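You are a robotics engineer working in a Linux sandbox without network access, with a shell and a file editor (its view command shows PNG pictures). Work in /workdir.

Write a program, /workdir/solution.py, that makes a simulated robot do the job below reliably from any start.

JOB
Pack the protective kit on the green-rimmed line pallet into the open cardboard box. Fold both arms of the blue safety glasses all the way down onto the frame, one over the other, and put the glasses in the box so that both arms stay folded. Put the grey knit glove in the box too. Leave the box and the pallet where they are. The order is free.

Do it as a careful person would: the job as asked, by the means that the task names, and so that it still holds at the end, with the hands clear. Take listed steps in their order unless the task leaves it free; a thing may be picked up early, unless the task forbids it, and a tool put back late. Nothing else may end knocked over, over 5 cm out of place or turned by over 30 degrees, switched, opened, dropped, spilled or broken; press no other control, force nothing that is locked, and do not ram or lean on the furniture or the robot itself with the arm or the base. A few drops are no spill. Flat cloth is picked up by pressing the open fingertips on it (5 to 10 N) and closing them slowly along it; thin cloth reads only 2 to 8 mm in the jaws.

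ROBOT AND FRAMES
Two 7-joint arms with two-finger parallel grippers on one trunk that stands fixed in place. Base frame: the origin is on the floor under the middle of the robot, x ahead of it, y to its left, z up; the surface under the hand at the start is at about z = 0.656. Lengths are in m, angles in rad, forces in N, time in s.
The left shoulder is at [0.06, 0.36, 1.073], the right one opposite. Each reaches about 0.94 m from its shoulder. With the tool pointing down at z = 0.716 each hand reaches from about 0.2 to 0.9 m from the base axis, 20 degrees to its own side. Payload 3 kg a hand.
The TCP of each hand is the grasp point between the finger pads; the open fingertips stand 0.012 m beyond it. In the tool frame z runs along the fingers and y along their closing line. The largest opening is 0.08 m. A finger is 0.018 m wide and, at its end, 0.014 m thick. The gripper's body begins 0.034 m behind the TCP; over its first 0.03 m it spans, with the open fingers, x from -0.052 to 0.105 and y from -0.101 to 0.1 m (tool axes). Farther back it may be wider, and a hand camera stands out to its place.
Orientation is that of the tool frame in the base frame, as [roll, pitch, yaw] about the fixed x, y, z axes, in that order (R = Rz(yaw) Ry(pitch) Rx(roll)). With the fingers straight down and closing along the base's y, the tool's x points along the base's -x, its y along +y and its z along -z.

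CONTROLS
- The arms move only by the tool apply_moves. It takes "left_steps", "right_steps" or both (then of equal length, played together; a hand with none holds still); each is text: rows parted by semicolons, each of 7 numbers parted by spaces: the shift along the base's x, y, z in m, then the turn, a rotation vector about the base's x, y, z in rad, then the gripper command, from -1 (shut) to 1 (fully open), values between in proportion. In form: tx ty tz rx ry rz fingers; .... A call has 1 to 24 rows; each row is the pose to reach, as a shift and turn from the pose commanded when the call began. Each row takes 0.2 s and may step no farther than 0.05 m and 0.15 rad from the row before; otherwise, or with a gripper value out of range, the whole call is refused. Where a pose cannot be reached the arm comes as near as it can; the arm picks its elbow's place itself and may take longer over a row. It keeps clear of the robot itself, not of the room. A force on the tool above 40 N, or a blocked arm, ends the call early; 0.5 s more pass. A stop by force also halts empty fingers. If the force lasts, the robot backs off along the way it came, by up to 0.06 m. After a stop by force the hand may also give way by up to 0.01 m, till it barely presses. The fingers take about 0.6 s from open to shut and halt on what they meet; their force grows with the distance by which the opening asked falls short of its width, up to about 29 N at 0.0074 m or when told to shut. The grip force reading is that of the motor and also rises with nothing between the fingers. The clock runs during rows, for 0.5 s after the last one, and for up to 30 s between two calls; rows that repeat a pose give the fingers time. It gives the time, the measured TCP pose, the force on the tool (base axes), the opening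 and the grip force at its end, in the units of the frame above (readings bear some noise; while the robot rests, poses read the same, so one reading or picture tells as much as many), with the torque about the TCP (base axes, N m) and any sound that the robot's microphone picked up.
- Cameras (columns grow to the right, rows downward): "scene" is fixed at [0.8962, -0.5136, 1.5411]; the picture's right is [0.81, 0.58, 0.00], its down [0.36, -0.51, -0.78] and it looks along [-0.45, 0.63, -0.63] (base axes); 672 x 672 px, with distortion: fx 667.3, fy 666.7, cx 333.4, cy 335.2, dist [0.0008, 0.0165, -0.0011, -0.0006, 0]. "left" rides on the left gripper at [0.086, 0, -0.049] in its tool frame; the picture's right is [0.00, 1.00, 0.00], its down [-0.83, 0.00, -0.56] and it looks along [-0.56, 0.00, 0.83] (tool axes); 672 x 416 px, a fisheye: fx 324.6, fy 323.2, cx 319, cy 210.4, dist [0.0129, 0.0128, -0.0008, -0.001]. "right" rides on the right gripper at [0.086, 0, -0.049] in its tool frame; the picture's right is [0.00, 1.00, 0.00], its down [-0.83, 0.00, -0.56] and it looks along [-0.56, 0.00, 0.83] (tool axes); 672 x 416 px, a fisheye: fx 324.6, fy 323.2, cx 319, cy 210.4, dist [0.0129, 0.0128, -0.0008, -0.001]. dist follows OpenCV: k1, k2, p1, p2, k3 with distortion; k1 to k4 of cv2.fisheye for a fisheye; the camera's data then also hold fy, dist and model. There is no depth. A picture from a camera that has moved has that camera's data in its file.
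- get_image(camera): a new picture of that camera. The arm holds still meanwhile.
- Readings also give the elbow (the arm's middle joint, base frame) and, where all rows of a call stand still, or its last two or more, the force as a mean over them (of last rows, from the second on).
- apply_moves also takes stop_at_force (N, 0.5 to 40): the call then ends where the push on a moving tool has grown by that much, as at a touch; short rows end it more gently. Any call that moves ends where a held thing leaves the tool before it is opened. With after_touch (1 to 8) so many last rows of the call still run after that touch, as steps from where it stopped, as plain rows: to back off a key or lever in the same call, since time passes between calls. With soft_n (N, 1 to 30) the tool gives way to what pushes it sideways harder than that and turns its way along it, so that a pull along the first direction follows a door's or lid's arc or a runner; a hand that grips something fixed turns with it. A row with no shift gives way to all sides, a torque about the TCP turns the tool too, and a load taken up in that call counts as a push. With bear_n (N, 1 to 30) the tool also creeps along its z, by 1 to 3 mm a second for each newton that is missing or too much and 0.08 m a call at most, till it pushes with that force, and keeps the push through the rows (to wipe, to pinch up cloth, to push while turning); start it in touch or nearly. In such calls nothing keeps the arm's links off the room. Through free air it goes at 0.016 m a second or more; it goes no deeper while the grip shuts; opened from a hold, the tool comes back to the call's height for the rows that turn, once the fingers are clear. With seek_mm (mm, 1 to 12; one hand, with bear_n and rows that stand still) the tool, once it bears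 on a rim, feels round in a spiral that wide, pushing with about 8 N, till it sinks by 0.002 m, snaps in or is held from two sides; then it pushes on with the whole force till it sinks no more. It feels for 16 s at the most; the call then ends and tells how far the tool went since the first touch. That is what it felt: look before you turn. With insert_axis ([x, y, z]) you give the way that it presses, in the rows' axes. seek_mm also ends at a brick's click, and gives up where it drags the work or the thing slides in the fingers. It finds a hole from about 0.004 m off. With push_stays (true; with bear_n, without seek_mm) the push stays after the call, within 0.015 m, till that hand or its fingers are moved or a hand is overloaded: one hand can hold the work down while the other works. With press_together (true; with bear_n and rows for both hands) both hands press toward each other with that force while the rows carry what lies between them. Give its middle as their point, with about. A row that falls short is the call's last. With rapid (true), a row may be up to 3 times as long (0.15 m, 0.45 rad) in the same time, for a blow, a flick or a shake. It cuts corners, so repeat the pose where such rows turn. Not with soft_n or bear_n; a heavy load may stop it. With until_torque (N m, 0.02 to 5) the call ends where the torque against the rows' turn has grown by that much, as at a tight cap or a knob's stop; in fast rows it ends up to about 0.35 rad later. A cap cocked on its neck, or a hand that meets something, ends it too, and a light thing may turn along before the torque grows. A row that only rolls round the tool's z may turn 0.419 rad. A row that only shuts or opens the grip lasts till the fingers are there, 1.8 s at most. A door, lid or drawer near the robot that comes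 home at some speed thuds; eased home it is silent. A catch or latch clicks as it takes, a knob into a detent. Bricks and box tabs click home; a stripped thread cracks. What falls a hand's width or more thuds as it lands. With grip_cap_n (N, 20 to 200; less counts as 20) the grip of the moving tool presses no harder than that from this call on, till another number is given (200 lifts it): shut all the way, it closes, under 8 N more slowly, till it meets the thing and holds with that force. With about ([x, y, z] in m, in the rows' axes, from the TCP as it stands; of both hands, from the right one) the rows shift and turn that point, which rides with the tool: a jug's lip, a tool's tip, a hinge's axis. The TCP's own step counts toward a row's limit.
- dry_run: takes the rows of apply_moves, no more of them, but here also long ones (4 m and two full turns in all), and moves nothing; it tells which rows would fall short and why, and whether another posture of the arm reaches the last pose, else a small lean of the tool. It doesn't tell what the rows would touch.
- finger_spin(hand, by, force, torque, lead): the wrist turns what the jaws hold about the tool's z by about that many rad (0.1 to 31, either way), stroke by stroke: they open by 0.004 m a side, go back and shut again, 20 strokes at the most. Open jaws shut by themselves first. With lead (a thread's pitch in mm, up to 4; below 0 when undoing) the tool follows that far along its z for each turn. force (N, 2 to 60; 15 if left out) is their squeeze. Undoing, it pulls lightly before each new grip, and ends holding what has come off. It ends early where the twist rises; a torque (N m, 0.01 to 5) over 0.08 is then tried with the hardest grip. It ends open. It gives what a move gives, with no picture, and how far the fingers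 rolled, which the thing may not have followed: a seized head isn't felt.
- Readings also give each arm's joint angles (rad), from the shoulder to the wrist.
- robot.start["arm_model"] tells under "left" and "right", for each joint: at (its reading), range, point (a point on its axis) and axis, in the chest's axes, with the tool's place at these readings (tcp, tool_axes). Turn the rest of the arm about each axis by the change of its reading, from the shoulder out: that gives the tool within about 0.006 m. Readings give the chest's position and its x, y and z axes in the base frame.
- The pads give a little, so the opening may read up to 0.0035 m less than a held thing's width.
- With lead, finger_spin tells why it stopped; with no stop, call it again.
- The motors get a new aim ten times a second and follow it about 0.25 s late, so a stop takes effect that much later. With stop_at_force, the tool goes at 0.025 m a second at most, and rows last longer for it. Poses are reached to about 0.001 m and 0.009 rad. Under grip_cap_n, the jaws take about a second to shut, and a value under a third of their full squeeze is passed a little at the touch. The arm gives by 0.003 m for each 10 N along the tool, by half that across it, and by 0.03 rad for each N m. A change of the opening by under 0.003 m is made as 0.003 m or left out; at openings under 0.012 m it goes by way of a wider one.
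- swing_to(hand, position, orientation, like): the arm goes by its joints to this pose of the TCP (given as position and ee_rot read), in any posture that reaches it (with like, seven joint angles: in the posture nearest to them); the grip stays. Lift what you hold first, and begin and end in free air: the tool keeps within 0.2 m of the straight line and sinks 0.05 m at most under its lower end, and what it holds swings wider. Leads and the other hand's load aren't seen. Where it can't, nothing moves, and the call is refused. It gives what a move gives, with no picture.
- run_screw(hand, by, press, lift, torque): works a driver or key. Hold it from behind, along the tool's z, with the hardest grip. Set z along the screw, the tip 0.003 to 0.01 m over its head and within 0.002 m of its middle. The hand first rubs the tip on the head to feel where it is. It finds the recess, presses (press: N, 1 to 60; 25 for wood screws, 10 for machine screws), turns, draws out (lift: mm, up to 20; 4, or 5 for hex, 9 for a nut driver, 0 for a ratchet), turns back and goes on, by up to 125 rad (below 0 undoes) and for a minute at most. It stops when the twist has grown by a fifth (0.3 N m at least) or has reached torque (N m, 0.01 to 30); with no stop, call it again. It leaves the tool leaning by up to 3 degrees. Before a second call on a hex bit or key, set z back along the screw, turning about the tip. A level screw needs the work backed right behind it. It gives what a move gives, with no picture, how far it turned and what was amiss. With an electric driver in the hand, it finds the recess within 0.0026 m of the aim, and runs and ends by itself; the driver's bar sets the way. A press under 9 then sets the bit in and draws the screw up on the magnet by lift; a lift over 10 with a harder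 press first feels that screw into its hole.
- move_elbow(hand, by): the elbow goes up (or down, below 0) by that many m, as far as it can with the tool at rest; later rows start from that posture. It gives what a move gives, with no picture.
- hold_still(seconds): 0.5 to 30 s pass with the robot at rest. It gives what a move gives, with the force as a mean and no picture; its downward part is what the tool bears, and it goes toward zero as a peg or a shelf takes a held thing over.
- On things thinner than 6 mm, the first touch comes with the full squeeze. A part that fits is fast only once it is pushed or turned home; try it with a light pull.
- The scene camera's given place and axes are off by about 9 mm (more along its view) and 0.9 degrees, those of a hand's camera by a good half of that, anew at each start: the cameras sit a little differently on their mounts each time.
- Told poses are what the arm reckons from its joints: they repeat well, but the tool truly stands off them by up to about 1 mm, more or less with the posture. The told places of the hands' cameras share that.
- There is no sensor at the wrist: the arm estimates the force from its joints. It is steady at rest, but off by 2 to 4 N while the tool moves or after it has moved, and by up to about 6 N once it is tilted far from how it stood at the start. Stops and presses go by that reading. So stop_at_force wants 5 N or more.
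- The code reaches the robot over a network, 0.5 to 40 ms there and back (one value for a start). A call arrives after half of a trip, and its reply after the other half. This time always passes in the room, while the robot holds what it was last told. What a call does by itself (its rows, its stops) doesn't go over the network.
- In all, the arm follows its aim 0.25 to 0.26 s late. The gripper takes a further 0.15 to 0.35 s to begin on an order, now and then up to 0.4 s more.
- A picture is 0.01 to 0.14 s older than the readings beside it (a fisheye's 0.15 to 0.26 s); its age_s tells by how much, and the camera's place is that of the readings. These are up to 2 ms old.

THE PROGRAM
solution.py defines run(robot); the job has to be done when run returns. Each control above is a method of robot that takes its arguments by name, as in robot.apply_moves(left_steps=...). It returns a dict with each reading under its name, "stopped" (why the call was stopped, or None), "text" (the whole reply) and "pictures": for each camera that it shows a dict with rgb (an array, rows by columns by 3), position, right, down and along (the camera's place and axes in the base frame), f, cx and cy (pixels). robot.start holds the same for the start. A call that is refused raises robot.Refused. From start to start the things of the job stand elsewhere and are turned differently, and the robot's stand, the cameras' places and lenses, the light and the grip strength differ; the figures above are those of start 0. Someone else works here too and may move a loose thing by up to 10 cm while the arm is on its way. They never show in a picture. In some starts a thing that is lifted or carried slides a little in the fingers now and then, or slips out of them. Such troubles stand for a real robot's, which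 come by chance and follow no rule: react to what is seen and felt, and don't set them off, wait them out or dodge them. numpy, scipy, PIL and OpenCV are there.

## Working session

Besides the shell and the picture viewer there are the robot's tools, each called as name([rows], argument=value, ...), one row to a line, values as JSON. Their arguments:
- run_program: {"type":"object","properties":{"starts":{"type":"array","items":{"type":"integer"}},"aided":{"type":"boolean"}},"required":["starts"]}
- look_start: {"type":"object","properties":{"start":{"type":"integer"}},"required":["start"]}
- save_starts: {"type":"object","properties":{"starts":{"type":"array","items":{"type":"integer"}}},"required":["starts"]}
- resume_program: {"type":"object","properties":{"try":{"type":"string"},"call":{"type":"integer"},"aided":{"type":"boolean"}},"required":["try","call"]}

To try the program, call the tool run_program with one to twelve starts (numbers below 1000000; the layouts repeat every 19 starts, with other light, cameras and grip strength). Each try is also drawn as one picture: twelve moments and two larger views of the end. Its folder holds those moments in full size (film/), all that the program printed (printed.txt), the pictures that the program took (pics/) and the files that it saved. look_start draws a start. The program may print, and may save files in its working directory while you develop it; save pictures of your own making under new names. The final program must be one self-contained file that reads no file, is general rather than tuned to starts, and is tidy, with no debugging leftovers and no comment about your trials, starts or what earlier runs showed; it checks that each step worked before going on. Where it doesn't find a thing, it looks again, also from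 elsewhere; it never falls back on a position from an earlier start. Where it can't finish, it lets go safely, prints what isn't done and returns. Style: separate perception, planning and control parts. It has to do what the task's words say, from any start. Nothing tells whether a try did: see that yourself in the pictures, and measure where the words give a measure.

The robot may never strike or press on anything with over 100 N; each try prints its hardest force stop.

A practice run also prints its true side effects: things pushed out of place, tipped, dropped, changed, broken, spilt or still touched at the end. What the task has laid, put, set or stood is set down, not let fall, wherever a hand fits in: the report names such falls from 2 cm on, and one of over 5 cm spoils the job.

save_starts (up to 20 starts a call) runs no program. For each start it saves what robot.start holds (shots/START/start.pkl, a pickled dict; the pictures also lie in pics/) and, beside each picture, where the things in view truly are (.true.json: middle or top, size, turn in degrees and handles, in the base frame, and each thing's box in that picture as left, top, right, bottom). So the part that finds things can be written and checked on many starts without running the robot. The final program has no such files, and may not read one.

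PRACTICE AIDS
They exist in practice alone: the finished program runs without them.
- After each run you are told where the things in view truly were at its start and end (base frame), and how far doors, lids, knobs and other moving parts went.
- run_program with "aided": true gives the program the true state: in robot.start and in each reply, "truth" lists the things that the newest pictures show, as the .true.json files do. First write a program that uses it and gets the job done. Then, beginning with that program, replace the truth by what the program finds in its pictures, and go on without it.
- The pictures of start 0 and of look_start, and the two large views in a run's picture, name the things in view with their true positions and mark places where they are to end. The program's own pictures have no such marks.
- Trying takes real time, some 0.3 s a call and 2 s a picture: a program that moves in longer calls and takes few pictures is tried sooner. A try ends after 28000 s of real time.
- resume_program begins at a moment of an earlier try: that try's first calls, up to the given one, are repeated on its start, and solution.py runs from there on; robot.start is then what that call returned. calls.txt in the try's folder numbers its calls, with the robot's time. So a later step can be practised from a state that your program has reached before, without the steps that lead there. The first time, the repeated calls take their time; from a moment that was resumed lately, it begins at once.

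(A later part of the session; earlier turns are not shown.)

```bash
cd /workdir && cat dev/p1_geometry.py dev/p1b_things.py dev/p3a_arm.py
```

```text
"""Fold the safety glasses and pack them, with the knit glove, into the open box.

The file has five parts: geometry, perception, planning, control and the job itself.
Lengths are in metres, angles in radians, and poses in the robot's base frame.
"""
from copy import copy
from dataclasses import dataclass, field, replace
from functools import cached_property
from itertools import permutations, product

import cv2
import numpy as np
from scipy.optimize import least_squares
from scipy.spatial import cKDTree
from scipy.spatial.transform import Rotation

# ======================================================================================
# Geometry: the shapes of the things and of the hand
# ======================================================================================

X, Y, Z = np.eye(3)
HANDS = ("right", "left")
FULL_OPENING = 0.08
FINGERTIP = 0.012                           # the fingertips stand this far beyond the TCP
CAMERA_IN_TOOL = np.array([0.086, 0.0, -0.049])
CAMERA_PITCH = 0.595                        # the hand camera's lean from the tool's z

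BOX_HEIGHT = 0.240
BOX_FLOOR = 0.006                           # thickness of the box's bottom
BOX_INNER = np.array([0.181, 0.136])        # half sizes
BOX_RIM = np.array([0.189, 0.1435])
BOX_FLAPS = np.array([0.204, 0.159])
BOX_FLAP_HEIGHT = 0.110                     # lower edge of the flaps that hang outside


def unit(v):
    v = np.asarray(v, float)
    return v / np.linalg.norm(v, axis=-1, keepdims=True)


def turn(vector):
    """Rotation matrix of a rotation vector."""
    return Rotation.from_rotvec(vector).as_matrix()


def turn_between(start, end):
    """Rotation vector that takes one orientation to another."""
    return Rotation.from_matrix(end @ np.swapaxes(start, -1, -2)).as_rotvec()


def heading(angle):
    return np.array([np.cos(angle), np.sin(angle), 0.0])


def azimuth(v):
    return np.arctan2(v[..., 1], v[..., 0])


def wrap(angle):
    return (angle + np.pi) % (2 * np.pi) - np.pi


def tool_down(yaw, lean=0.0, toward=0.0):
    """Tool pointing down, its camera facing `yaw`, the wrist leaning by `lean` to `toward`."""
    upright = turn(Z * yaw) @ np.diag([-1.0, 1.0, -1.0])
    return turn(np.cross(Z, heading(toward)) * lean) @ upright


def resample(points, step):
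    """Evenly spaced points along a polyline."""
    points = np.asarray(points, float)
    length = np.r_[0, np.cumsum(np.linalg.norm(np.diff(points, axis=0), axis=1))]
    at = np.linspace(0, length[-1], int(np.ceil(length[-1] / step)) + 1)
    return np.column_stack([np.interp(at, length, column) for column in points.T])


def rectangle_distance(points, half):
    """Signed distance of 2D points from a centred rectangle."""
    gap = np.abs(points) - half
    return np.linalg.norm(np.maximum(gap, 0), axis=-1) + np.minimum(gap.max(axis=-1), 0)


@dataclass
class Box:
    """The open box: the middle of its underside and the heading of its long side."""
    origin: np.ndarray
    yaw: float

    @property
    def rim(self):
        return self.origin[2] + BOX_HEIGHT

    @property
    def floor(self):
        return self.origin[2] + BOX_FLOOR

    def local(self, points):
        return (np.asarray(points) - self.origin) @ turn(Z * self.yaw)

    def world(self, points):
        return np.asarray(points) @ turn(Z * self.yaw).T + self.origin

    def corners(self, half, height):
        return self.world([[a * half[0], b * half[1], height] for a, b in ((1, 1), (-1, 1), (-1, -1), (1, -1))])

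    def hull(self):
        return np.vstack([self.corners(BOX_RIM, BOX_HEIGHT), self.corners(BOX_RIM - 0.005, 0.0),
                          self.corners((BOX_FLAPS[0], BOX_INNER[1]), BOX_FLAP_HEIGHT),
                          self.corners((BOX_INNER[0], BOX_FLAPS[1]), BOX_FLAP_HEIGHT)])

    def contains(self, points, margin=0.0):
        local = self.local(points)
        return (rectangle_distance(local[..., :2], BOX_INNER) < -margin) & (local[..., 2] < BOX_HEIGHT)

    def wall_distance(self, points):
        local = self.local(points)
        flat = np.maximum(rectangle_distance(local[..., :2], BOX_FLAPS),
                          -rectangle_distance(local[..., :2], BOX_INNER))
        above = local[..., 2] - BOX_HEIGHT
        return np.hypot(np.maximum(flat, 0), np.maximum(above, 0)) + np.minimum(np.maximum(flat, above), 0)

    def hides(self, eye, points):
        """Whether a wall stands between the eye and each point."""
        eye, points = self.local(eye), self.local(points)
        hidden = np.zeros(points.shape[:-1], bool)
        for axis, side in product((0, 1), (-1, 1)):
            span = points[..., axis] - eye[..., axis]
            share = (side * BOX_RIM[axis] - eye[..., axis]) / np.where(np.abs(span) < 1e-9, 1e-9, span)
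            hit = eye + share[..., None] * (points - eye)
            hidden |= ((share > 0) & (share < 1) & (hit[..., 2] < BOX_HEIGHT)
                       & (np.abs(hit[..., 1 - axis]) < BOX_FLAPS[1 - axis]))
        return hidden


# The glasses' own frame: u runs from the left hinge to the right one, v from the lens's
# lower edge to the brow bar, and w from the front of the lens towards the ears.
LEFT_ARM, RIGHT_ARM = 0, 1
HINGES = np.array([[-0.072, 0.015, 0.041], [0.072, 0.023, 0.041]])
FOLD_STOP = np.radians(88)
FOLD_TOLERANCE = np.radians(6)      # how far pictures may misjudge a folded arm
ROD_RADIUS = 0.0027
HALF_BROW = np.array([[0.013, 0.0218, 0.0056], [0.033, 0.0218, 0.0070], [0.048, 0.0218, 0.0125],
                      [0.060, 0.0218, 0.0225], [0.0684, 0.0218, 0.0345], [0.072, 0.0218, 0.041]])
BROW = np.vstack([HALF_BROW[::-1] * [-1, 1, 1], HALF_BROW])
LENS_EDGES = np.vstack([BROW * [1, 0, 1] + [0, v, -0.0056] for v in (-0.0225, 0.0225)])
# One arm, as (distance from the hinge, bend inward, bend along v).
ARM_SHAPE = np.array([[0.0, 0.0, 0.0], [0.045, -0.0022, 0.0005], [0.0887, -0.0006, -0.003], [0.1116, 0.0056, -0.0213]])

# The glove's own frame: x runs from the middle of the hem to the fingers, y to the thumb.
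GLOVE_OUTLINE = 0.001 * np.array([
    (0, 29), (57, 30), (65, 38), (73, 58), (85, 71), (104, 81), (110, 79), (114, 71), (101, 60), (91, 47),
    (98, 42), (127, 51), (155, 60), (166, 58), (166, 46), (139, 31), (166, 28), (177, 21), (175, 12),
    (153, 2), (174, -4), (180, -12), (175, -20), (145, -25), (166, -41), (168, -50), (158, -53),
    (128, -45), (98, -40), (68, -37), (51, -30), (1, -29)])
GLOVE_THICKNESS = 0.028
GLOVE_HEM = np.array([0.003, 0.0, 0.016])


@dataclass
class Thing:
    """A loose thing's pose."""
    origin: np.ndarray
    axes: np.ndarray

    def world(self, points):
        return np.asarray(points) @ self.axes.T + self.origin

    @property
    def yaw(self):
        return azimuth(self.axes[:, 0])


@dataclass
class Glasses(Thing):
    folds: np.ndarray = field(default_factory=lambda: np.zeros(2))

    @staticmethod
    def arm_axes(arm, fold):
        """Rows: along the arm, inward from it, and along its hinge, in the glasses' frame."""
        side = np.sign(HINGES[arm, 0])
        return np.array([[-side * np.sin(fold), 0, np.cos(fold)], [-side * np.cos(fold), 0, -np.sin(fold)], Y])

    def arm(self, arm, fold=None):
        fold = self.folds[arm] if fold is None else fold
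        return self.world(HINGES[arm] + ARM_SHAPE @ self.arm_axes(arm, fold))

    def rods(self):
        """The blue parts as polylines: left arm, right arm, brow bar."""
        return [self.arm(LEFT_ARM), self.arm(RIGHT_ARM), self.world(BROW)]

    def points(self):
        return np.vstack([resample(rod, 0.008) for rod in self.rods()] + [self.world(LENS_EDGES)])

    @property
    def middle(self):
        return self.world([0, 0, 0.025])

    @property
    def lowest(self):
        arms = np.vstack([self.arm(LEFT_ARM), self.arm(RIGHT_ARM)])
        return min(self.world(LENS_EDGES)[:, 2].min(), arms[:, 2].min() - ROD_RADIUS)

    @property
    def base(self):
        return np.array([*self.middle[:2], self.lowest])

    @property
    def open_arms(self):
        return [arm for arm in (LEFT_ARM, RIGHT_ARM) if self.folds[arm] < FOLD_STOP - FOLD_TOLERANCE]

    @property
    def raised_arms(self):
        """The open arms that a fingertip can push down: those of glasses that lie on their lens."""
        return self.open_arms if self.lens_down else []

    @property
    def folded(self):
        return replace(self, folds=np.full(2, FOLD_STOP))

    def with_folded(self, arm):
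        return replace(self, folds=np.where(np.arange(2) == arm, FOLD_STOP, self.folds))

    @property
    def nearest_way(self):
        """The one of the frame's own six directions that points most nearly up."""
        up = self.axes[2]
        return np.sign(up) * (np.abs(up) == np.abs(up).max())

    @property
    def lens_down(self):
        return self.nearest_way[2] > 0


@dataclass
class Glove(Thing):
    thumb: int = 1      # +1 with the thumb on the left of the fingers' direction, else -1

    def outline(self):
        flat = resample(np.vstack([GLOVE_OUTLINE, GLOVE_OUTLINE[:1]]), 0.012)
        return np.column_stack([flat[:, 0], flat[:, 1] * self.thumb, np.full(len(flat), GLOVE_HEM[2])])

    def points(self):
        palm = [(x, y, GLOVE_THICKNESS) for x in np.arange(0.01, 0.16, 0.02) for y in (-0.015, 0.015)]
        return self.world(np.vstack([self.outline(), palm]))

    @property
    def base(self):
        return self.world([0.085, 0.005 * self.thumb, 0.0])

    @property
    def hem(self):
        return self.world(GLOVE_HEM)


# ======================================================================================
# Planning: the arm's kinematics and body, and the search for clear tool paths
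# ======================================================================================

def hand_spheres():
    """Spheres (x, y, z, radius) in the tool frame that fill the gripper's body and flange."""
    spheres = [(0, y, -0.053, 0.020) for y in np.linspace(-0.083, 0.083, 9)]
    spheres += [(0, y, -0.076, 0.031) for y in np.linspace(-0.073, 0.073, 7)]
    spheres += [(-0.038, y, z, 0.017) for y in (-0.009, 0.009) for z in (-0.056, -0.078)]
    spheres += [(0.090, 0, -0.062, 0.027), (0.062, 0, -0.080, 0.015), (0.040, 0, -0.090, 0.015)]
    spheres += [(0, 0, -0.125, 0.047), (0, 0, -0.160, 0.047), (0, 0.07, -0.125, 0.030), (0, -0.07, -0.125, 0.030)]
    return np.array(spheres)


def finger_spheres(opening):
    """Spheres in the tool frame that fill the fingers at this opening."""
    return np.array([(0, side * (opening / 2 + out), z, radius) for side in (-1, 1)
                     for out, z, radius in ((0.007, 0.003, 0.009), (0.010, -0.012, 0.011), (0.014, -0.027, 0.013))])


class ArmModel:
    """One arm's kinematics and bulk. All methods work on many postures at once."""

    def __init__(self, model, chest):
        self.zero = np.array(model["at"])
        self.limits = np.array(model["range"])
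        self.points = np.array(model["point"]) + chest
        self.axes = unit(model["axis"])
        self.tcp = np.array(model["tcp"]) + chest
        self.tool_axes = Rotation.from_matrix(np.array(model["tool_axes"]).T).as_matrix()
        self.cross = np.array([np.cross(np.eye(3), axis) for axis in self.axes])
        self.shoulder = self.points[0]
        self.link_spheres = self._link_spheres()

    def _link_spheres(self):
        """Spheres that fill the elbow, forearm and wrist, as {joint: (x, y, z, radius) rows}."""
        elbow, wrist, down = self.points[3], self.points[4], self.tool_axes[:, 2]
        ahead = self.points[6] - wrist
        ahead = unit(ahead - down * (ahead @ down))
        side = np.cross(down, ahead) * np.sign(self.shoulder[1])      # the arms are mirror images
        along = self.axes[4] * np.sign(self.axes[4] @ (wrist - elbow))
        forearm = [(0.055, 0.0, 0.058), (0.082, 0.0, 0.054), (0.088, 0.05, 0.042), (0.084, 0.09, 0.042),
                   (0.072, 0.13, 0.043), (0.045, 0.17, 0.048), (0.015, 0.21, 0.058), (0.0, 0.26, 0.062),
                   (0.0, 0.32, 0.065)]
        head = [(0.0, 0.0, 0.053), (0.045, 0.0, 0.053), (0.088, -0.035, 0.049), (0.088, 0.015, 0.049)]
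        return {3: np.array([[*elbow, 0.09]]),
                4: np.array([[*(wrist + side * s - along * back), r] for s, back, r in forearm]),
                5: np.array([[*(wrist + ahead * a + down * d), r] for a, d, r in head])}

    def frames(self, joints):
        """Each link's rigid motion from the reference posture, as (rotations, shifts)."""
        rotation, shift, frames = np.eye(3)[None], np.zeros((1, 3)), []
        for point, cross, angle in zip(self.points, self.cross, (np.atleast_2d(joints) - self.zero).T):
            angle = angle[:, None, None]
            step = np.eye(3) + np.sin(angle) * cross + (1 - np.cos(angle)) * (cross @ cross)
            shift = shift + (rotation @ (point - step @ point)[..., None])[..., 0]
            rotation = rotation @ step
            frames.append((rotation, shift))
        return frames

    def tool(self, frames):
        rotation, shift = frames[6]
        return rotation @ self.tcp + shift, rotation @ self.tool_axes

    def follow(self, joints, position, orientation, rounds=3, roll=None):
        """Move the joints to a tool pose by the least change, as the robot's controller does.

        With `roll`, the upper arm's roll joint is held at that angle instead.
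        Returns the joints and how far the pose is missed.
        """
        joints = np.array(joints, float)
        if roll is not None:
            joints[:, 2] = roll
        for left in range(rounds, -1, -1):
            frames = self.frames(joints)
            tcp, axes = self.tool(frames)
            error = np.hstack([position - tcp, 0.2 * turn_between(axes, orientation)])
            if not left:
                return joints, np.linalg.norm(error, axis=1)
            spin = np.stack([r @ axis for (r, _), axis in zip(frames, self.axes)], axis=1)
            pivot = np.stack([r @ point + s for (r, s), point in zip(frames, self.points)], axis=1)
            jacobian = np.concatenate([np.cross(spin, tcp[:, None] - pivot), 0.2 * spin], axis=2)
            if roll is not None:
                jacobian[:, 2] = 0
            normal = jacobian.transpose(0, 2, 1) @ jacobian + 2e-5 * np.eye(6)
            step = (jacobian @ np.linalg.solve(normal, error[..., None]))[..., 0]
            step *= np.minimum(1, 0.4 / (np.abs(step).max(axis=1, keepdims=True) + 1e-9))
            joints = np.clip(joints + step, *self.limits.T)

    def posture(self, position, orientation, roll=0.0):
        """The elbow-up posture, with an unflipped wrist, for each tool pose."""
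        position, orientation = np.atleast_2d(position), np.reshape(orientation, (-1, 3, 3))
        seed = np.tile([0.0, 0.1, 0.0, 2.0, 0.0, 1.04, 0.0], (len(position), 1))
        seed[:, 0] = azimuth(position - self.shoulder) * np.sign(self.axes[0, 2])
        _, axes = self.tool(self.frames(seed))
        spin = turn_between(axes, orientation)[:, 2] * np.sign(self.axes[6, 2])
        middle = self.limits[6].mean()
        seed[:, 6] = np.clip(middle + wrap(spin - middle), *self.limits[6])
        return self.follow(seed, position, orientation, rounds=12, roll=roll)

    def slack(self, joints):
        """Distance from the nearest joint limit, counting a stretched elbow as one."""
        to_limits = np.minimum(joints - self.limits[:, 0], self.limits[:, 1] - joints).min(axis=1)
        return np.minimum(to_limits, joints[:, 3] - 0.5)

    def body(self, joints, extra):
        """Centres and radii of the arm's spheres; `extra` adds spheres in the tool frame."""
        frames = self.frames(joints)
        tcp, axes = self.tool(frames)
        groups = [(spheres, *frames[joint]) for joint, spheres in self.link_spheres.items()]
        groups += [(HAND_SPHERES, axes, tcp), (extra, axes, tcp)]
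        centres = [s[..., :3] @ rotation.transpose(0, 2, 1) + shift[:, None] for s, rotation, shift in groups]
        radii = [s[..., 3].reshape(-1, s.shape[-2])[0] for s, _, _ in groups]
        return np.concatenate(centres, axis=1), np.concatenate(radii)
```

```bash
cd /workdir && cat dev/p2a_view.py; cat dev/x_log.py dev/x_trace.py dev/x_drop.py dev/x_tip.py dev/tr.sh
```

```text
# ======================================================================================
# Perception: cameras, colour masks, and model fits for the box, glasses, glove and pallet
# ======================================================================================

class Camera:
    """What is learned about one camera: its colour balance and the error of its mount."""

    def __init__(self, picture):
        self.mount = np.zeros(6)    # shift, then turn, in the camera's own axes
        self.gains = self._white_balance(np.asarray(picture["rgb"], float).reshape(-1, 3))

    @staticmethod
    def _white_balance(colours):
        """Channel gains that make the light, nearly colourless parts of a picture grey."""
        colours = colours[(colours.max(axis=1) < 250) & (colours.min(axis=1) > 0.7 * colours.max(axis=1))]
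        light = np.log(colours[colours.sum(axis=1) >= np.percentile(colours.sum(axis=1), 80)] + 1)
        return np.exp(-np.median(light - light.mean(axis=1, keepdims=True), axis=0))


class View:
    """One picture, colour-balanced, with the place and lens of its camera."""

    def __init__(self, camera, picture, opening=FULL_OPENING):
        self.camera, self.opening = camera, opening
        self.rgb = (np.asarray(picture["rgb"]) * camera.gains).astype(np.float32)
        self.hue, self.saturation, self.value = cv2.split(cv2.cvtColor(self.rgb / 255, cv2.COLOR_RGB2HSV))
        self.told_position = np.array(picture["position"], float)
        self.told_axes = Rotation.from_matrix(
            np.column_stack([picture["right"], picture["down"], picture["along"]])).as_matrix()
        self.matrix = np.array([[picture["f"], 0, picture["cx"]], [0, picture["fy"], picture["cy"]], [0, 0, 1.0]])
        self.dist = np.array(picture["dist"], float)
        self.fisheye = picture["model"] == "fisheye"

    @cached_property
    def blue_hue(self):
        """For each pixel, the hue of the purest blue near it, which blurred edges do not sway."""
        weight = (self.saturation * self.value) ** 4 * ((self.hue > 195) & (self.hue < 265)) + 1e-12
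        return cv2.GaussianBlur(weight * self.hue, (0, 0), 2) / cv2.GaussianBlur(weight, (0, 0), 2)

    def pose(self, mount=None):
        mount = self.camera.mount if mount is None else mount
        return self.told_position + self.told_axes @ mount[:3], self.told_axes @ turn(mount[3:])

    def remounted(self, mounts):
        """This view as it would be if its camera had the mount given for it in `mounts`."""
        view = copy(self)
        view.camera = copy(self.camera)
        view.camera.mount = mounts.get(self.camera, self.camera.mount)
        return view

    @property
    def eye(self):
        return self.pose()[0]

    def project(self, points):
        eye, axes = self.pose()
        x, y, z = np.moveaxis((np.asarray(points) - eye) @ axes, -1, 0)
        k = self.dist
        if self.fisheye:
            radius = np.hypot(x, y) + 1e-12
            angle = np.minimum(np.arctan2(radius, z), 1.6)
            scale = angle * np.polyval([k[3], k[2], k[1], k[0], 1], angle ** 2) / radius
            x, y = x * scale, y * scale
        else:
            x, y = np.clip(x / np.maximum(z, 1e-3), -2, 2), np.clip(y / np.maximum(z, 1e-3), -2, 2)
            square = x * x + y * y
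            scale = np.polyval([k[4], k[1], k[0], 1], square)
            x, y = (x * scale + 2 * k[2] * x * y + k[3] * (square + 2 * x * x),
                    y * scale + 2 * k[3] * x * y + k[2] * (square + 2 * y * y))
        return np.stack([x, y], axis=-1) * self.matrix.diagonal()[:2] + self.matrix[:2, 2]

    def bearings(self, pixels):
        """Unit rays through these pixels, in the camera's own axes."""
        pixels = np.ascontiguousarray(pixels, float).reshape(-1, 1, 2)
        if not len(pixels):
            return np.zeros((0, 3))
        undistort = cv2.fisheye.undistortPoints if self.fisheye else cv2.undistortPoints
        flat = undistort(pixels, self.matrix, self.dist).reshape(-1, 2)
        return unit(np.column_stack([flat, np.ones(len(flat))]))

    def rays(self, pixels):
        return self.bearings(pixels) @ self.pose()[1].T

    def on_plane(self, pixels, height):
        """Where the pixels' rays meet a level plane; far away for those that never do."""
        rays = self.rays(pixels)
        return self.eye + rays * ((height - self.eye[2]) / np.minimum(rays[:, 2], -1e-3))[:, None]

    def usable(self, pixels):
        """Whether the pixels lie in the picture, and not on the hand that carries the camera."""
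        x, y = np.moveaxis(pixels, -1, 0)
        rows, columns = self.rgb.shape[:2]
        inside = (x > 3) & (x < columns - 4) & (y > 3) & (y < rows - 4)
        if not self.fisheye:
            return inside
        x, y = (x - self.matrix[0, 2]) / self.matrix[0, 0], (y - self.matrix[1, 2]) / self.matrix[1, 1]
        return inside & clear_of_hand(x, y, self.opening)

    def sample(self, image, points):
        """The image's values where the points show."""
        x, y = np.moveaxis(np.rint(self.project(points)).astype(int), -1, 0)
        return image[np.clip(y, 0, image.shape[0] - 1), np.clip(x, 0, image.shape[1] - 1)]

    def sees(self, points, box=None):
        seen = self.usable(self.project(points))
        return seen if box is None else seen & ~box.hides(self.eye, points)


def clear_of_hand(x, y, opening):
    """Whether a hand camera has a free view at these angles to the right and down."""
    gap = np.arctan(opening / 2 / 0.1) - 0.08
    on_finger = (y > 0.19) & (np.abs(x) > gap) & (np.abs(x) < gap + 0.30 + 0.9 * (y - 0.19))
    return (np.hypot(x, y) < 1.02) & (y < 0.50) & ~on_finger


def colour_mask(view, hues, saturation, chroma):
    return ((view.hue > hues[0]) & (view.hue < hues[1]) & (view.saturation > saturation)
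            & (view.saturation * view.value > chroma))


def closed(mask, size=3):
    return cv2.morphologyEx(mask.astype(np.uint8), cv2.MORPH_CLOSE, np.ones((size, size), np.uint8)) > 0


def edge_of(mask):
    return mask & (cv2.erode(mask.astype(np.uint8), cv2.getStructuringElement(cv2.MORPH_CROSS, (3, 3))) == 0)


def pixels_of(mask):
    return np.argwhere(mask)[:, ::-1].astype(float)


def thinned(rows, count):
    """At most `count` of the rows, spread over all of them."""
    return rows[np.random.default_rng(0).permutation(len(rows))[:count]]


def frame_mask(view):
    """The deep blue of the glasses, followed into the shade from where it is bright."""
    chroma_nearby = cv2.dilate(view.saturation * view.value, np.ones((7, 7), np.uint8))
    faint = closed(colour_mask(view, (227, 258), 0.42, np.clip(0.4 * chroma_nearby, 0.04, 0.11)) & (view.blue_hue > 229))
    _, patches = cv2.connectedComponents(cv2.dilate(faint.astype(np.uint8), np.ones((5, 5), np.uint8)))
    return faint & np.isin(patches, patches[colour_mask(view, (227, 258), 0.45, 0.11)])


def cuff_mask(view):
    """The lighter blue of the glove's hem."""
    return colour_mask(view, (205, 240), 0.38, 0.06) & (view.blue_hue < 229)


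def cardboard_mask(view):
    """Brown with enough yellow in it to tell it from the conveyor's pale rail."""
    brown = colour_mask(view, (15, 55), 0.17, 0.05) & (view.saturation * view.hue > 7.5)
    return closed(cv2.medianBlur(brown.astype(np.uint8), 3), 5)


def ray_offsets(eye, rays, starts, ends, radius):
    """The angle by which each ray misses the nearest of some straight rods; negative within one."""
    start, span = starts - eye, ends - starts
    start_along, span_along = rays @ start.T, rays @ span.T
    product_across = (start * span).sum(axis=1) - start_along * span_along
    span_across = (span * span).sum(axis=1) - span_along ** 2
    share = np.clip(-product_across / (span_across + 1e-12), 0, 1)
    square = (start * start).sum(axis=1) - start_along ** 2 + 2 * share * product_across + share ** 2 * span_across
    across = np.sqrt(np.maximum(square, 1e-12))
    return ((across - radius) / np.hypot(across, start_along + share * span_along)).min(axis=1)


# ---------------- dev only: logging wrapper ----------------
import pickle, time
np.set_printoptions(suppress=True, precision=3, linewidth=200)
class Spy:
    def __init__(s, robot):
        s._r = robot; s.start = robot.start; s.Refused = robot.Refused; s.log = []; s.last = robot.start; s.n = 0
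        if len(s.start.get('pictures', {})) < 3:
            s.start = dict(s.start); s.start['pictures'] = {n: robot.get_image(camera=n)['pictures'][n] for n in ('scene', 'right', 'left')}
        s.truth = {t['name']: t for t in robot.start.get('truth', [])}; s.tag = ''; s.say = print
    def __getattr__(s, name):
        f = getattr(s._r, name)
        def call(**kw):
            s.n += 1
            r = f(**kw)
            if name == 'get_image':
                T = {t['name']: t for t in r.get('truth') or []}; s.truth.update(T)
                s.log.append((s.tag, kw['camera'], r['pictures'][kw['camera']], r.get('truth'), {k: v for k, v in s.last.items() if k not in ('pictures', 'text')}))
            else:
                s.last = r
                if r.get('stopped') and 'as was asked' not in r['stopped'] or 'sound' in r: s.say('STOP', r.get('stopped'), r.get('sound', ''))
            return r
        return call
    def save(s):
        pickle.dump(s.log, open('log.pkl', 'wb')); pickle.dump(s.start, open('start.pkl', 'wb'))
_run = run
def run(robot):
    import traceback, builtins
    spy = Spy(robot); out = open('trace.txt', 'w'); depth = [0]
    def say(*a): print('%5.1f #%-3d' % (spy.last['clock'], spy.n) + ' ' * depth[0], *a, file=out, flush=True)
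    spy.say = say
    def show(a):
        if isinstance(a, Path): return '%s[%s s%.0f]' % (a.hand[0], a.positions[-1].round(3), a.score * 1e3)
        if isinstance(a, Move): return show(a.take) + show(a.put) + ' at%s turn%.0f' % (((a.hold.point - a.hold.thing.origin) @ a.hold.thing.axes).round(3), np.degrees(wrap(a.spot[3])))
        if isinstance(a, Glasses): return 'G%s y%.0f up%s f%s' % (a.origin.round(3), np.degrees(a.yaw), a.axes[2].round(2), np.degrees(a.folds).round(1))
        if isinstance(a, Glove): return 'V%s y%.0f t%d' % (a.origin.round(3), np.degrees(a.yaw), a.thumb)
        if isinstance(a, Box): return 'B%s y%.1f' % (a.origin.round(3), np.degrees(a.yaw))
        if isinstance(a, (str, int, float, np.bool_)): return str(a)[:40]
        if isinstance(a, np.ndarray) and a.size == 3: return str(a.round(3))
        return ''
    def tr(kind):
        T = spy.truth; g = T.get('safety glasses')
        if kind == 'g' and g: return 'TRUE %s y%s tilt%s f%s' % (g['centre'], g['yaw'], g['tilt'], [T.get(n, {}).get('now') for n in ('glasses left arm', 'glasses right arm')])
        if kind == 'v' and 'knit glove' in T: return 'TRUE %s' % T['knit glove']['centre']
        if kind == 'b' and 'open carton' in T: return 'TRUE %s y%s' % (T['open carton']['top'], T['open carton']['yaw'])
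        return ''
    def hook(cls, name, after=None):
        f = getattr(cls, name, None)
        if f is None: return
        def g(self, *a, **k):
            if not after: say('>' + name, ' '.join(filter(None, map(show, a))))
            old = spy.tag; spy.tag = name; depth[0] += 1; t = time.process_time()
            try: r = f(self, *a, **k)
            except Exception as e:
                depth[0] -= 1; spy.tag = old
                if not hasattr(e, 'said'): e.said = 1; say('!' + name, repr(e)[:200])
                raise
            depth[0] -= 1; spy.tag = old
            if after: say(name, show(r), after(self, *a))
            return r
        setattr(cls, name, g)
    def off(a, b): return 'off%.0fmm/%.0fd ' % (1000 * np.linalg.norm(a.origin - b.origin), np.degrees(wrap(a.yaw - b.yaw))) if a and b else ''
    PL = Planner(robot.start)
    def clear(rig, h):
        c = spy.truth.get('open carton')
        if not c: return 99
        cs, r = PL.arms[h].body(np.array([rig.readings[h + '_joint angles']]), finger_spheres(.07))
        return 1000 * (Box(np.array([*c['top'][:2], .72]), np.radians(c['yaw'])).wall_distance(cs[0]) - r).min()
    G = lambda s, *a: (off(s.glasses, a[0]) if a and isinstance(a[0], Glasses) else '') + show(s.glasses) + ' ' + tr('g') + ' pic%d' % len(spy.log)
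    V = lambda s, *a: off(s.glove, a[0]) + show(s.glove) + (' mid%s ' % s.glove.base.round(3) if s.glove else '') + tr('v') + ' pic%d' % len(spy.log)
    for n in ('find_glasses', 'track_glasses'): hook(Scout, n, G)
    hook(Scout, 'track_glove', V)
    for n in ('examine_glasses', 'examine_glove'): hook(Scout, n, lambda s, *a: ' pic%d' % len(spy.log))
    for n in ('spot_box', 'measure_box'): hook(Scout, n, lambda s, *a: show(s.box) + ' ' + tr('b'))
    for n in ('check_glasses', 'check_glove', 'bare_top'): hook(Scout, n, lambda s, *a, n=n: tr('g' if 'sses' in n else 'v') + ' pic%d' % len(spy.log))
    for n in ('fold', 'carry', 'shift', 'put_back', 'roll'): hook(Pilot, n)
    hook(Pilot, 'check_grip', lambda s, h, *a: 'w%.4f z%.3f' % (s.rig.width(h), s.rig.pose(h)[0][2]))
    hook(Rig, 'feel', lambda s, h, p, *a: 'left%.4f F%s w%.4f clr%.0f' % (np.linalg.norm(s.pose(h)[0] - p), s.readings[h + '_wrist_force'], s.width(h), clear(s, h)))
    _view = Scout.view
    def view(s, name):
        v = _view(s, name); pk = lambda t: t and dict(vars(t))
        spy.log[-1][4]['known'] = dict(mount=v.camera.mount.copy(), glasses=pk(s.glasses), glove=pk(s.glove), box=pk(s.box)); return v
    Scout.view = view
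    try: _run(spy)
    except Exception: say(traceback.format_exc()); raise
    finally: say('END cpu %.0f' % time.process_time()); spy.save()


# ---------------- dev only: deliberate drops, to practise the recovery ----------------
DROP_KIND, DROPS, STOP_WHEN_ODD = Glasses, 3, True
_check_grip = Pilot.check_grip
_drops = []
def check_grip(self, hand, hold):
    _check_grip(self, hand, hold)
    p, R = self.rig.pose(hand)
    if isinstance(hold.thing, DROP_KIND) and p[2] > 1.05 and len(_drops) < DROPS:
        rng = np.random.default_rng(int(abs(self.rig.robot.start['right_position'][0]) * 1e4) + len(_drops))
        far = unit((hold.thing.base - hold.point) * (X + Y))
        pitch, roll = rng.uniform(0, 0.6), rng.uniform(-0.35, 0.35)
        _drops.append(1)
        self.rig.glide(hand, [(p, turn(np.cross(Z, far) * pitch) @ turn(far * roll) @ R)])
        self.rig.jaws(hand, 0.07)
        self.rig.glide(hand, [(p, R)])
        self.rig.robot.say('DROP pitch %.2f roll %.2f' % (pitch, roll))
        raise Setback('dropped on purpose')
Pilot.check_grip = check_grip
_glasses_step = Packer.glasses_step
def glasses_step(self):
    g = self.scout.glasses
    if STOP_WHEN_ODD and _drops and (g is None or not g.lens_down or len(_drops) == DROPS):
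        self.scout.glove = None
        return False
    self.presses_due = [0, 0]
    return _glasses_step(self)
Packer.glasses_step = glasses_step


# ---------------- dev only: tip the glasses over on purpose, to practise the recovery ----------------
_pick = Pilot.pick
_tips = []
def pick(self, take, hold, check):
    _pick(self, take, hold, check)
    hand = take.hand
    want = 1 if self.planner.box.origin[0] > 0.6 else 2
    if isinstance(hold.thing, Glasses) and not hold.thing.open_arms and len(_tips) < want:
        _tips.append(1)
        p, R = self.rig.pose(hand)
        up = p + 0.095 * Z
        self.rig.glide(hand, [(up, R), (up, turn(hold.thing.axes[:, 0] * 1.05) @ R)], LOADED_STEP)
        self.rig.jaws(hand, 0.08)
        self.rig.glide(hand, [(up + .03 * Z, self.rig.pose(hand)[1]), (up + .03 * Z, R)])
        self.rig.robot.say('TIP')
        raise Moved('tipped on purpose')
Pilot.pick = pick
#!/bin/bash
# compact trace: tr.sh run [from_time] [to_time]
awk -v a=${2:-0} -v b=${3:-9999} '$1+0>=a && $1+0<=b' /workdir/runs/$1/trace.txt | grep -v "examine_gl\|  check_gl.* TRUE" | sed 's/  */ /g; s/; the commanded pose.*//; s/up\[ *-*0\.[0-9]* *-*0\.0*[0-9] *1\. *\]//; s/up\[ *-*0\. *-*0\. *1\. *\]//' | cut -c1-170
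```

```bash
cd /workdir && cat dev/p2b_find.py
```

```text
def softened(residuals, scale):
    """Residuals whose squares grow only slowly beyond `scale`, so that strays count little."""
    return np.sign(residuals) * scale * np.sqrt(np.log1p((residuals / scale) ** 2))


def within_reach(points):
    return (points[..., 0] > 0.18) & (np.hypot(points[..., 0], points[..., 1]) < 1.15)


def densest_spot(points, radius):
    """The middle of the largest cluster of points, or None if there are hardly any."""
    points = thinned(points[within_reach(points)], 1500)
    if len(points) < 8:
        return None
    members = max(cKDTree(points).query_ball_point(points, radius), key=len)
    return points[members].mean(axis=0) if len(members) >= 8 else None


def spot_colour(views, mask_of, height, radius):
    """Roughly where most of a colour lies on a level plane."""
    return densest_spot(np.vstack([v.on_plane(pixels_of(mask_of(v)), height) for v in views]), radius)


# ---- the box ----

def box_outline(view, near):
    """Pixels on the outline of the patches of cardboard that lie around the place `near`."""
    count, labels, stats, middles = cv2.connectedComponentsWithStats(cardboard_mask(view).astype(np.uint8))
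    off = np.linalg.norm(view.on_plane(middles, near[2]) - near, axis=1)
    patches = [i for i in range(1, count) if stats[i, cv2.CC_STAT_AREA] > 1200 and off[i] < 0.4]
    contours, _ = cv2.findContours(np.isin(labels, patches).astype(np.uint8), cv2.RETR_EXTERNAL,
                                   cv2.CHAIN_APPROX_NONE)
    pixels = np.vstack([c[:, 0] for c in contours] + [np.zeros((0, 2), int)])
    sharp = cv2.dilate(view.saturation * view.value, np.ones((5, 5), np.uint8)) > 0.10      # not a fade into shade
    return pixels[view.usable(pixels) & sharp[pixels[:, 1], pixels[:, 0]]][::4]


def silhouette_gaps(box, eye, rays):
    """How far each ray passes outside the box's silhouette, measured level with the rim."""
    def level(directions):
        return directions[:, :2] * ((box.rim - eye[2]) / np.minimum(directions[:, 2], -1e-3))[:, None]
    corners = level(box.hull() - eye)
    corners = corners[cv2.convexHull(corners.astype(np.float32), returnPoints=False)[:, 0]]
    edges = unit(np.roll(corners, -1, axis=0) - corners)
    outward = np.column_stack([edges[:, 1], -edges[:, 0]])
    return (level(rays) @ outward.T - (corners * outward).sum(axis=1)).max(axis=1)


def outline_gaps(view, box):
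    """How far the points of the cardboard's outline lie outside the box's silhouette; NaN if too little shows."""
    outline = box_outline(view, box.origin + Z * 0.6 * BOX_HEIGHT)
    if len(outline) < 60 or view.eye[2] < box.rim + 0.05:
        return np.array([np.nan])
    return silhouette_gaps(box, view.eye, view.rays(outline))


def box_match(view, box):
    """The share of the cardboard's outline that lies on the box's silhouette."""
    return np.mean(np.abs(outline_gaps(view, box)) < 0.008)


def fit_box(views, near, table, tolerance):
    """The box standing on `table` whose silhouette best fits the views, or None."""
    above = np.array([near[0], near[1], table + 0.6 * BOX_HEIGHT])
    sights = [(v.eye, v.rays(box_outline(v, above))) for v in views if v.eye[2] > table + BOX_HEIGHT + 0.05]
    sights = [(eye, rays) for eye, rays in sights if len(rays) > 30]
    if not sights:
        return None

    def as_box(x):
        return Box(np.array([x[0], x[1], table]), x[2])

    def gaps(x):
        return np.concatenate([silhouette_gaps(as_box(x), eye, rays) for eye, rays in sights])

    fits = []
    for yaw in np.arange(6) * np.pi / 6:
        x = np.array([near[0], near[1], yaw])
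        for scale in (0.05, 0.015, tolerance):
            fit = least_squares(lambda x: softened(gaps(x), scale), x, x_scale=[0.01, 0.01, 0.05], max_nfev=20)
            x = fit.x
        fits.append(fit)
    x = min(fits, key=lambda fit: fit.cost).x
    return as_box(x) if np.mean(np.abs(gaps(x)) < 2 * tolerance) > 0.4 else None


def box_has_moved(view, box):
    """Whether cardboard shows outside the box's silhouette, and a box elsewhere fits clearly better."""
    if np.mean(outline_gaps(view, box) > 0.015) < 0.15:
        return False
    other = fit_box([view], box.origin, box.origin[2], 0.004)
    return other is not None and box_match(view, other) > box_match(view, box) + 0.25


# ---- the glasses ----

MOUNT_SPREAD = np.array([0.004, 0.004, 0.008, 0.008, 0.008, 0.008])
EDGE_BLUR = 0.0017          # the angle by which a colour mask overgrows a thing's edge on a dark ground
RESTING_WAYS = [turn(X * angle) for angle in (0, np.pi / 2, -np.pi / 2, np.pi)]


def frame_bearings(view, near, count=300):
    """Bearings of the outline of the deep blue, where its rays pass close to the place `near`."""
    pixels = pixels_of(edge_of(frame_mask(view)))
    pixels = pixels[view.usable(pixels)]
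    passing = np.linalg.norm(np.cross(view.rays(pixels), near - view.eye), axis=1)
    landing = np.linalg.norm(view.on_plane(pixels, near[2]) - near, axis=1)
    return thinned(view.bearings(pixels[(passing < 0.19) & (landing < 0.3)]), count)


def rod_offsets(glasses, eye, rays, slack=0.0):
    """The angle by which each ray passes outside the outline of the blue parts, grown by `slack`."""
    rods = glasses.rods()
    starts, ends = np.vstack([rod[:-1] for rod in rods]), np.vstack([rod[1:] for rod in rods])
    return ray_offsets(eye, rays, starts, ends, ROD_RADIUS + slack) - EDGE_BLUR


def rod_distance(view, glasses):
    return np.linalg.norm(np.vstack(glasses.rods()) - view.eye, axis=1).mean()


def fit_glasses(views, guess, support, support_spread=0.001, calibrate=(), scales=(0.015, 0.005, 0.0015)):
    """Refine the pose and folds of glasses that rest at the height `support`.

    Also fits how much thinner the blue looks on its ground, and the mounts of the cameras in `calibrate`.
    Returns the glasses and those mounts.
    """
    sights = [(view, frame_bearings(view, guess.middle), rod_distance(view, guess)) for view in views]
    sights = [sight for sight in sights if len(sight[1]) > 20]

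    def unpack(x):
        mounts = {camera: x[9 + 6 * i:15 + 6 * i] for i, camera in enumerate(calibrate)}
        return Glasses(guess.origin + x[:3], turn(x[3:6]) @ guess.axes, x[6:8]), mounts

    def residuals(x, scale):
        glasses, mounts = unpack(x)
        lying = np.r_[(glasses.lowest - support) / support_spread, np.cross(glasses.axes[2], guess.nearest_way) / 0.02]
        parts = [softened(lying, 3.0), x[:3] / 0.05, (x[6:8] - guess.folds) / 1.0, x[8:9] / 0.004]
        parts += [mount / MOUNT_SPREAD for mount in mounts.values()]
        for view, bearings, distance in sights:
            eye, axes = view.pose(mounts.get(view.camera))
            offsets = distance * (rod_offsets(glasses, eye, bearings @ axes.T) + x[8])
            parts.append(softened(offsets, scale) * 5000 / np.sqrt(len(offsets)))
        return np.concatenate(parts)

    x = np.concatenate([np.zeros(6), np.clip(guess.folds, 0, FOLD_STOP), [EDGE_BLUR]] + [c.mount for c in calibrate])
    low, high = np.full(len(x), -np.inf), np.full(len(x), np.inf)
    low[6:9], high[6:9] = (-0.04, -0.04, -0.001), (FOLD_STOP + 0.04, FOLD_STOP + 0.04, 0.005)
    size = np.r_[[0.005] * 3, [0.05] * 5, 0.002, np.tile(MOUNT_SPREAD, len(calibrate))]
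    for scale in scales:
        x = least_squares(residuals, x, bounds=(low, high), x_scale=size, args=(scale,), max_nfev=25, ftol=1e-4).x
    return unpack(x)


def glasses_match(view, glasses, box, slack=0.002):
    """From 0 to 1: how well the blue in the view and the modelled rods cover each other.

    None if the view shows too little of the place to tell.
    """
    points = np.vstack([resample(rod, 0.004) for rod in glasses.rods()])
    points = points[view.sees(points, box)]
    if len(points) < 25:
        return None
    rays = frame_bearings(view, glasses.middle) @ view.pose()[1].T
    if len(rays) < 10:
        return 0.0
    explained = np.mean(rod_offsets(glasses, view.eye, rays, slack) < 0)
    to_blue = cv2.distanceTransform((~frame_mask(view)).astype(np.uint8), cv2.DIST_L2, 3)
    pixel = np.linalg.norm(points - view.eye, axis=1) / view.matrix[0, 0]
    return min(explained, np.mean(view.sample(to_blue, points) * pixel <= slack))


def worst_match(views, glasses, box, slack=0.002):
    matches = [glasses_match(view, glasses, box, slack) for view in views]
    return min((m for m in matches if m is not None), default=0.0)


def glasses_have_moved(view, glasses, box):
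    match = glasses_match(view, glasses, box, 0.005)
    return match is not None and match < 0.8


def guess_glasses(view, near, support, count):
    """The likeliest poses of glasses that rest on `support` around the place `near`."""
    rays = frame_bearings(view, near, 80) @ view.pose()[1].T
    if len(rays) < 20:
        return []
    sight, guesses = rays.mean(axis=0), []
    for way, folds in product(RESTING_WAYS, product((0, FOLD_STOP / 2, FOLD_STOP), repeat=2)):
        shape = Glasses(np.zeros(3), way, np.array(folds))
        points = np.vstack([resample(rod, 0.01) for rod in shape.rods()])
        scored = []
        for yaw in np.arange(24) * np.pi / 12:
            spin = turn(Z * yaw)
            origin = np.array([*view.eye[:2], support - shape.lowest])
            for _ in range(3):
                offsets = points @ spin.T + origin - view.eye
                mean = np.average(unit(offsets), axis=0, weights=1 / np.linalg.norm(offsets, axis=1))
                origin = origin + offsets[:, 2].mean() * (sight / sight[2] - mean / mean[2])
            apart = np.sqrt(np.maximum(2 - 2 * rays @ unit(points @ spin.T + origin - view.eye).T, 0))
            scored.append((apart.min(axis=0).mean() + apart.min(axis=1).mean(),
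                           Glasses(origin, spin @ way, shape.folds)))
        guesses += sorted(scored, key=lambda pair: pair[0])[:2]
    return [glasses for _, glasses in sorted(guesses, key=lambda pair: pair[0])[:count]]


def search_glasses(views, near, support, box, calibrate=()):
    """Find the glasses around `near`, however they lie. Returns them, the fitted mounts and their match."""
    best = None, {}, 0.0
    for guess in [guess for view in views[-2:] for guess in guess_glasses(view, near, support, 6)]:
        glasses, mounts = fit_glasses(views, guess, support, calibrate=calibrate)
        match = worst_match([view.remounted(mounts) for view in views], glasses, box)
        if match > best[2] + 0.01:
            best = glasses, mounts, match
        if match > 0.97 and len(views) > 1:
            break
    return best


# ---- the glove ----

def glove_probes():
    """Points just inside the glove's outline and points just outside it, in its own frame."""
    grid = np.array(list(product(np.arange(-0.014, 0.195, 0.003), np.arange(-0.068, 0.097, 0.003))))
    outline = (GLOVE_OUTLINE * 1000).astype(np.float32)
    depth = np.array([cv2.pointPolygonTest(outline, tuple(p * 1000), True) for p in grid])
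    beyond_hem = grid[:, 0] > 0.009
    return grid[(depth > 0.5) & (depth < 8) & beyond_hem], grid[(depth < -0.5) & (depth > -8) & beyond_hem]


GLOVE_INSIDE, GLOVE_OUTSIDE = glove_probes()


def find_hems(view, height):
    """Patches of the hem's blue that have the hem's length, as (middle, direction) on a plane."""
    count, labels = cv2.connectedComponents(closed(cuff_mask(view), 5).astype(np.uint8))
    hems = []
    for label in np.flatnonzero(np.bincount(labels.ravel(), minlength=count) >= 15)[1:]:
        points = view.on_plane(pixels_of(labels == label), height)
        middle = points.mean(axis=0)
        along = np.linalg.svd(points - middle, full_matrices=False)[2][0]
        if within_reach(middle) and 0.035 < np.ptp(points @ along) < 0.085:
            hems.append((middle, along))
    return hems


class GloveProbe:
    """Tells how well the glove's outline fits a view, at poses (x, y, yaw) near that of `glove`."""

    def __init__(self, view, glove, box):
        self.view, self.glove = view, glove
        self.pose = np.array([*glove.origin[:2], glove.yaw])
        self.inside, self.outside = (flat[view.sees(self.spread(self.pose, flat), box)]
                                     for flat in (GLOVE_INSIDE, GLOVE_OUTSIDE))
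        self.share_seen = min(len(self.inside) / len(GLOVE_INSIDE), len(self.outside) / len(GLOVE_OUTSIDE))
        logs = np.log(cv2.GaussianBlur(view.rgb, (0, 0), 0.8) + 4)
        palm = np.array(list(product((0.02, 0.04, 0.06, 0.08), (-0.012, 0, 0.012))))
        difference = logs - np.median(view.sample(logs, self.spread(self.pose, palm)), axis=0)
        brightness = difference.mean(axis=2)
        tint = np.linalg.norm(difference - brightness[..., None], axis=2)
        self.likeness = np.exp(-(brightness / 0.8) ** 2 - (tint / 0.07) ** 2)

    def spread(self, pose, flat):
        flat = np.column_stack([flat[:, 0], flat[:, 1] * self.glove.thumb, np.zeros(len(flat))])
        return flat @ turn(Z * pose[2]).T + [pose[0], pose[1], self.glove.hem[2]]

    def contrast(self, pose):
        """How much more like the palm's colour it is just inside the outline than just outside."""
        inside, outside = (self.view.sample(self.likeness, self.spread(pose, flat)).mean()
                           for flat in (self.inside, self.outside))
        return inside - outside


def fit_glove(view, guess, box, spread):
    """Lay the glove's outline on the view, about within `spread` of `guess`. Returns it and its contrast."""
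    probe = GloveProbe(view, guess, box)
    if probe.share_seen < 0.4:
        return None, 0.0

    def merit(pose):
        return probe.contrast(pose) - 0.02 * (np.linalg.norm(pose[:2] - guess.origin[:2]) / spread) ** 2

    pose = probe.pose
    for size in (spread, 0.004, 0.004, 0.002, 0.001):
        pose = max((pose + size * np.array(step) * [1, 1, 15] for step in product((-1, 0, 1), repeat=3)), key=merit)
    return Glove(np.array([*pose[:2], guess.origin[2]]), turn(Z * pose[2]), guess.thumb), probe.contrast(pose)


def glove_has_moved(view, glove, box):
    """Whether the glove's outline no longer fits the view, or fits it better somewhere else."""
    probe = GloveProbe(view, glove, box)
    if probe.share_seen < 0.2:
        return False
    shifts = np.array(list(product(np.linspace(-0.032, 0.032, 17), repeat=2)))
    contrasts = np.array([probe.contrast(probe.pose + [*shift, 0.0]) for shift in shifts])
    here = contrasts[np.linalg.norm(shifts, axis=1) < 0.009].max()
    return here < max(0.2, contrasts.max() - 0.03)


def find_glove(view, table, box, expected=None):
    """The glove lying flat on the pallet or on the box's floor, or None.

    It is looked for at each patch of the hem's colour and, failing that, where it is `expected`.
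    """
    fits = [(None, 0.2)]
    for support, in_box in ((table, False), (box.floor, True)):
        for hem, along in find_hems(view, support + GLOVE_HEM[2]):
            if box.contains(hem) == in_box and not box.hides(view.eye, hem):
                for side, thumb in product((-1, 1), repeat=2):
                    axes = turn(Z * (azimuth(along) + side * np.pi / 2))
                    fits.append(fit_glove(view, Glove(hem - axes @ GLOVE_HEM, axes, thumb), box, 0.004))
    if expected is not None:
        glove, contrast = fit_glove(view, expected, box, 0.01)
        fits.append((glove, contrast - 0.15))
    return max(fits, key=lambda fit: fit[1])[0]


# ---- the pallet ----

def clutter_mask(view):
    """Whatever stands out from the pallet's dark top: its rim, the rollers, small parts."""
    around = cv2.medianBlur(np.clip(view.value * 255, 0, 255).astype(np.uint8), 31) / 255
    light = (view.value > 1.5 * around + 0.07) | (view.value > 0.6) | colour_mask(view, (135, 180), 0.35, 0.08)
    _, labels, stats, _ = cv2.connectedComponentsWithStats(closed(light).astype(np.uint8))
    longest = stats[:, [cv2.CC_STAT_WIDTH, cv2.CC_STAT_HEIGHT]].max(axis=1)
    return light & (longest[labels] > 10)


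class BareTop:
    """A map of the pallet's top around a place: how far each spot is from the rim or any thing."""
    CELL, CELLS = 0.003, 360

    def __init__(self, views, around, table, box):
        self.corner = np.array([around[0], around[1], table]) - (X + Y) * self.CELL * self.CELLS / 2
        cells = self.corner + self.CELL * np.moveaxis(np.indices((self.CELLS, self.CELLS, 1)), 0, -1)[:, :, 0]
        seen, taken = np.zeros((2, self.CELLS, self.CELLS), bool)
        for view in views:
            screens = cv2.dilate((frame_mask(view) | cardboard_mask(view)).astype(np.uint8), np.ones((7, 7), np.uint8))
            shown = view.sees(cells, box) & (view.sample(screens, cells) == 0)
            shown &= np.linalg.norm(cells - view.eye, axis=-1) < 0.62
            seen |= shown
            taken |= shown & view.sample(clutter_mask(view), cells)
        from_box = rectangle_distance(box.local(cells)[..., :2], BOX_FLAPS)
        room = cv2.distanceTransform((seen & ~taken & (from_box > 0)).astype(np.uint8), cv2.DIST_L2, 5) * self.CELL
        _, regions = cv2.connectedComponents((room > 0.012).astype(np.uint8))
        pallet = np.bincount(regions[(from_box < 0.2) & (regions > 0)], minlength=2)[1:].argmax() + 1
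        self.room = room * (regions == pallet)

    def room_at(self, points):
        index = np.clip(np.rint((points - self.corner)[..., :2] / self.CELL).astype(int), 0, self.CELLS - 1)
        return self.room[index[..., 0], index[..., 1]]
```

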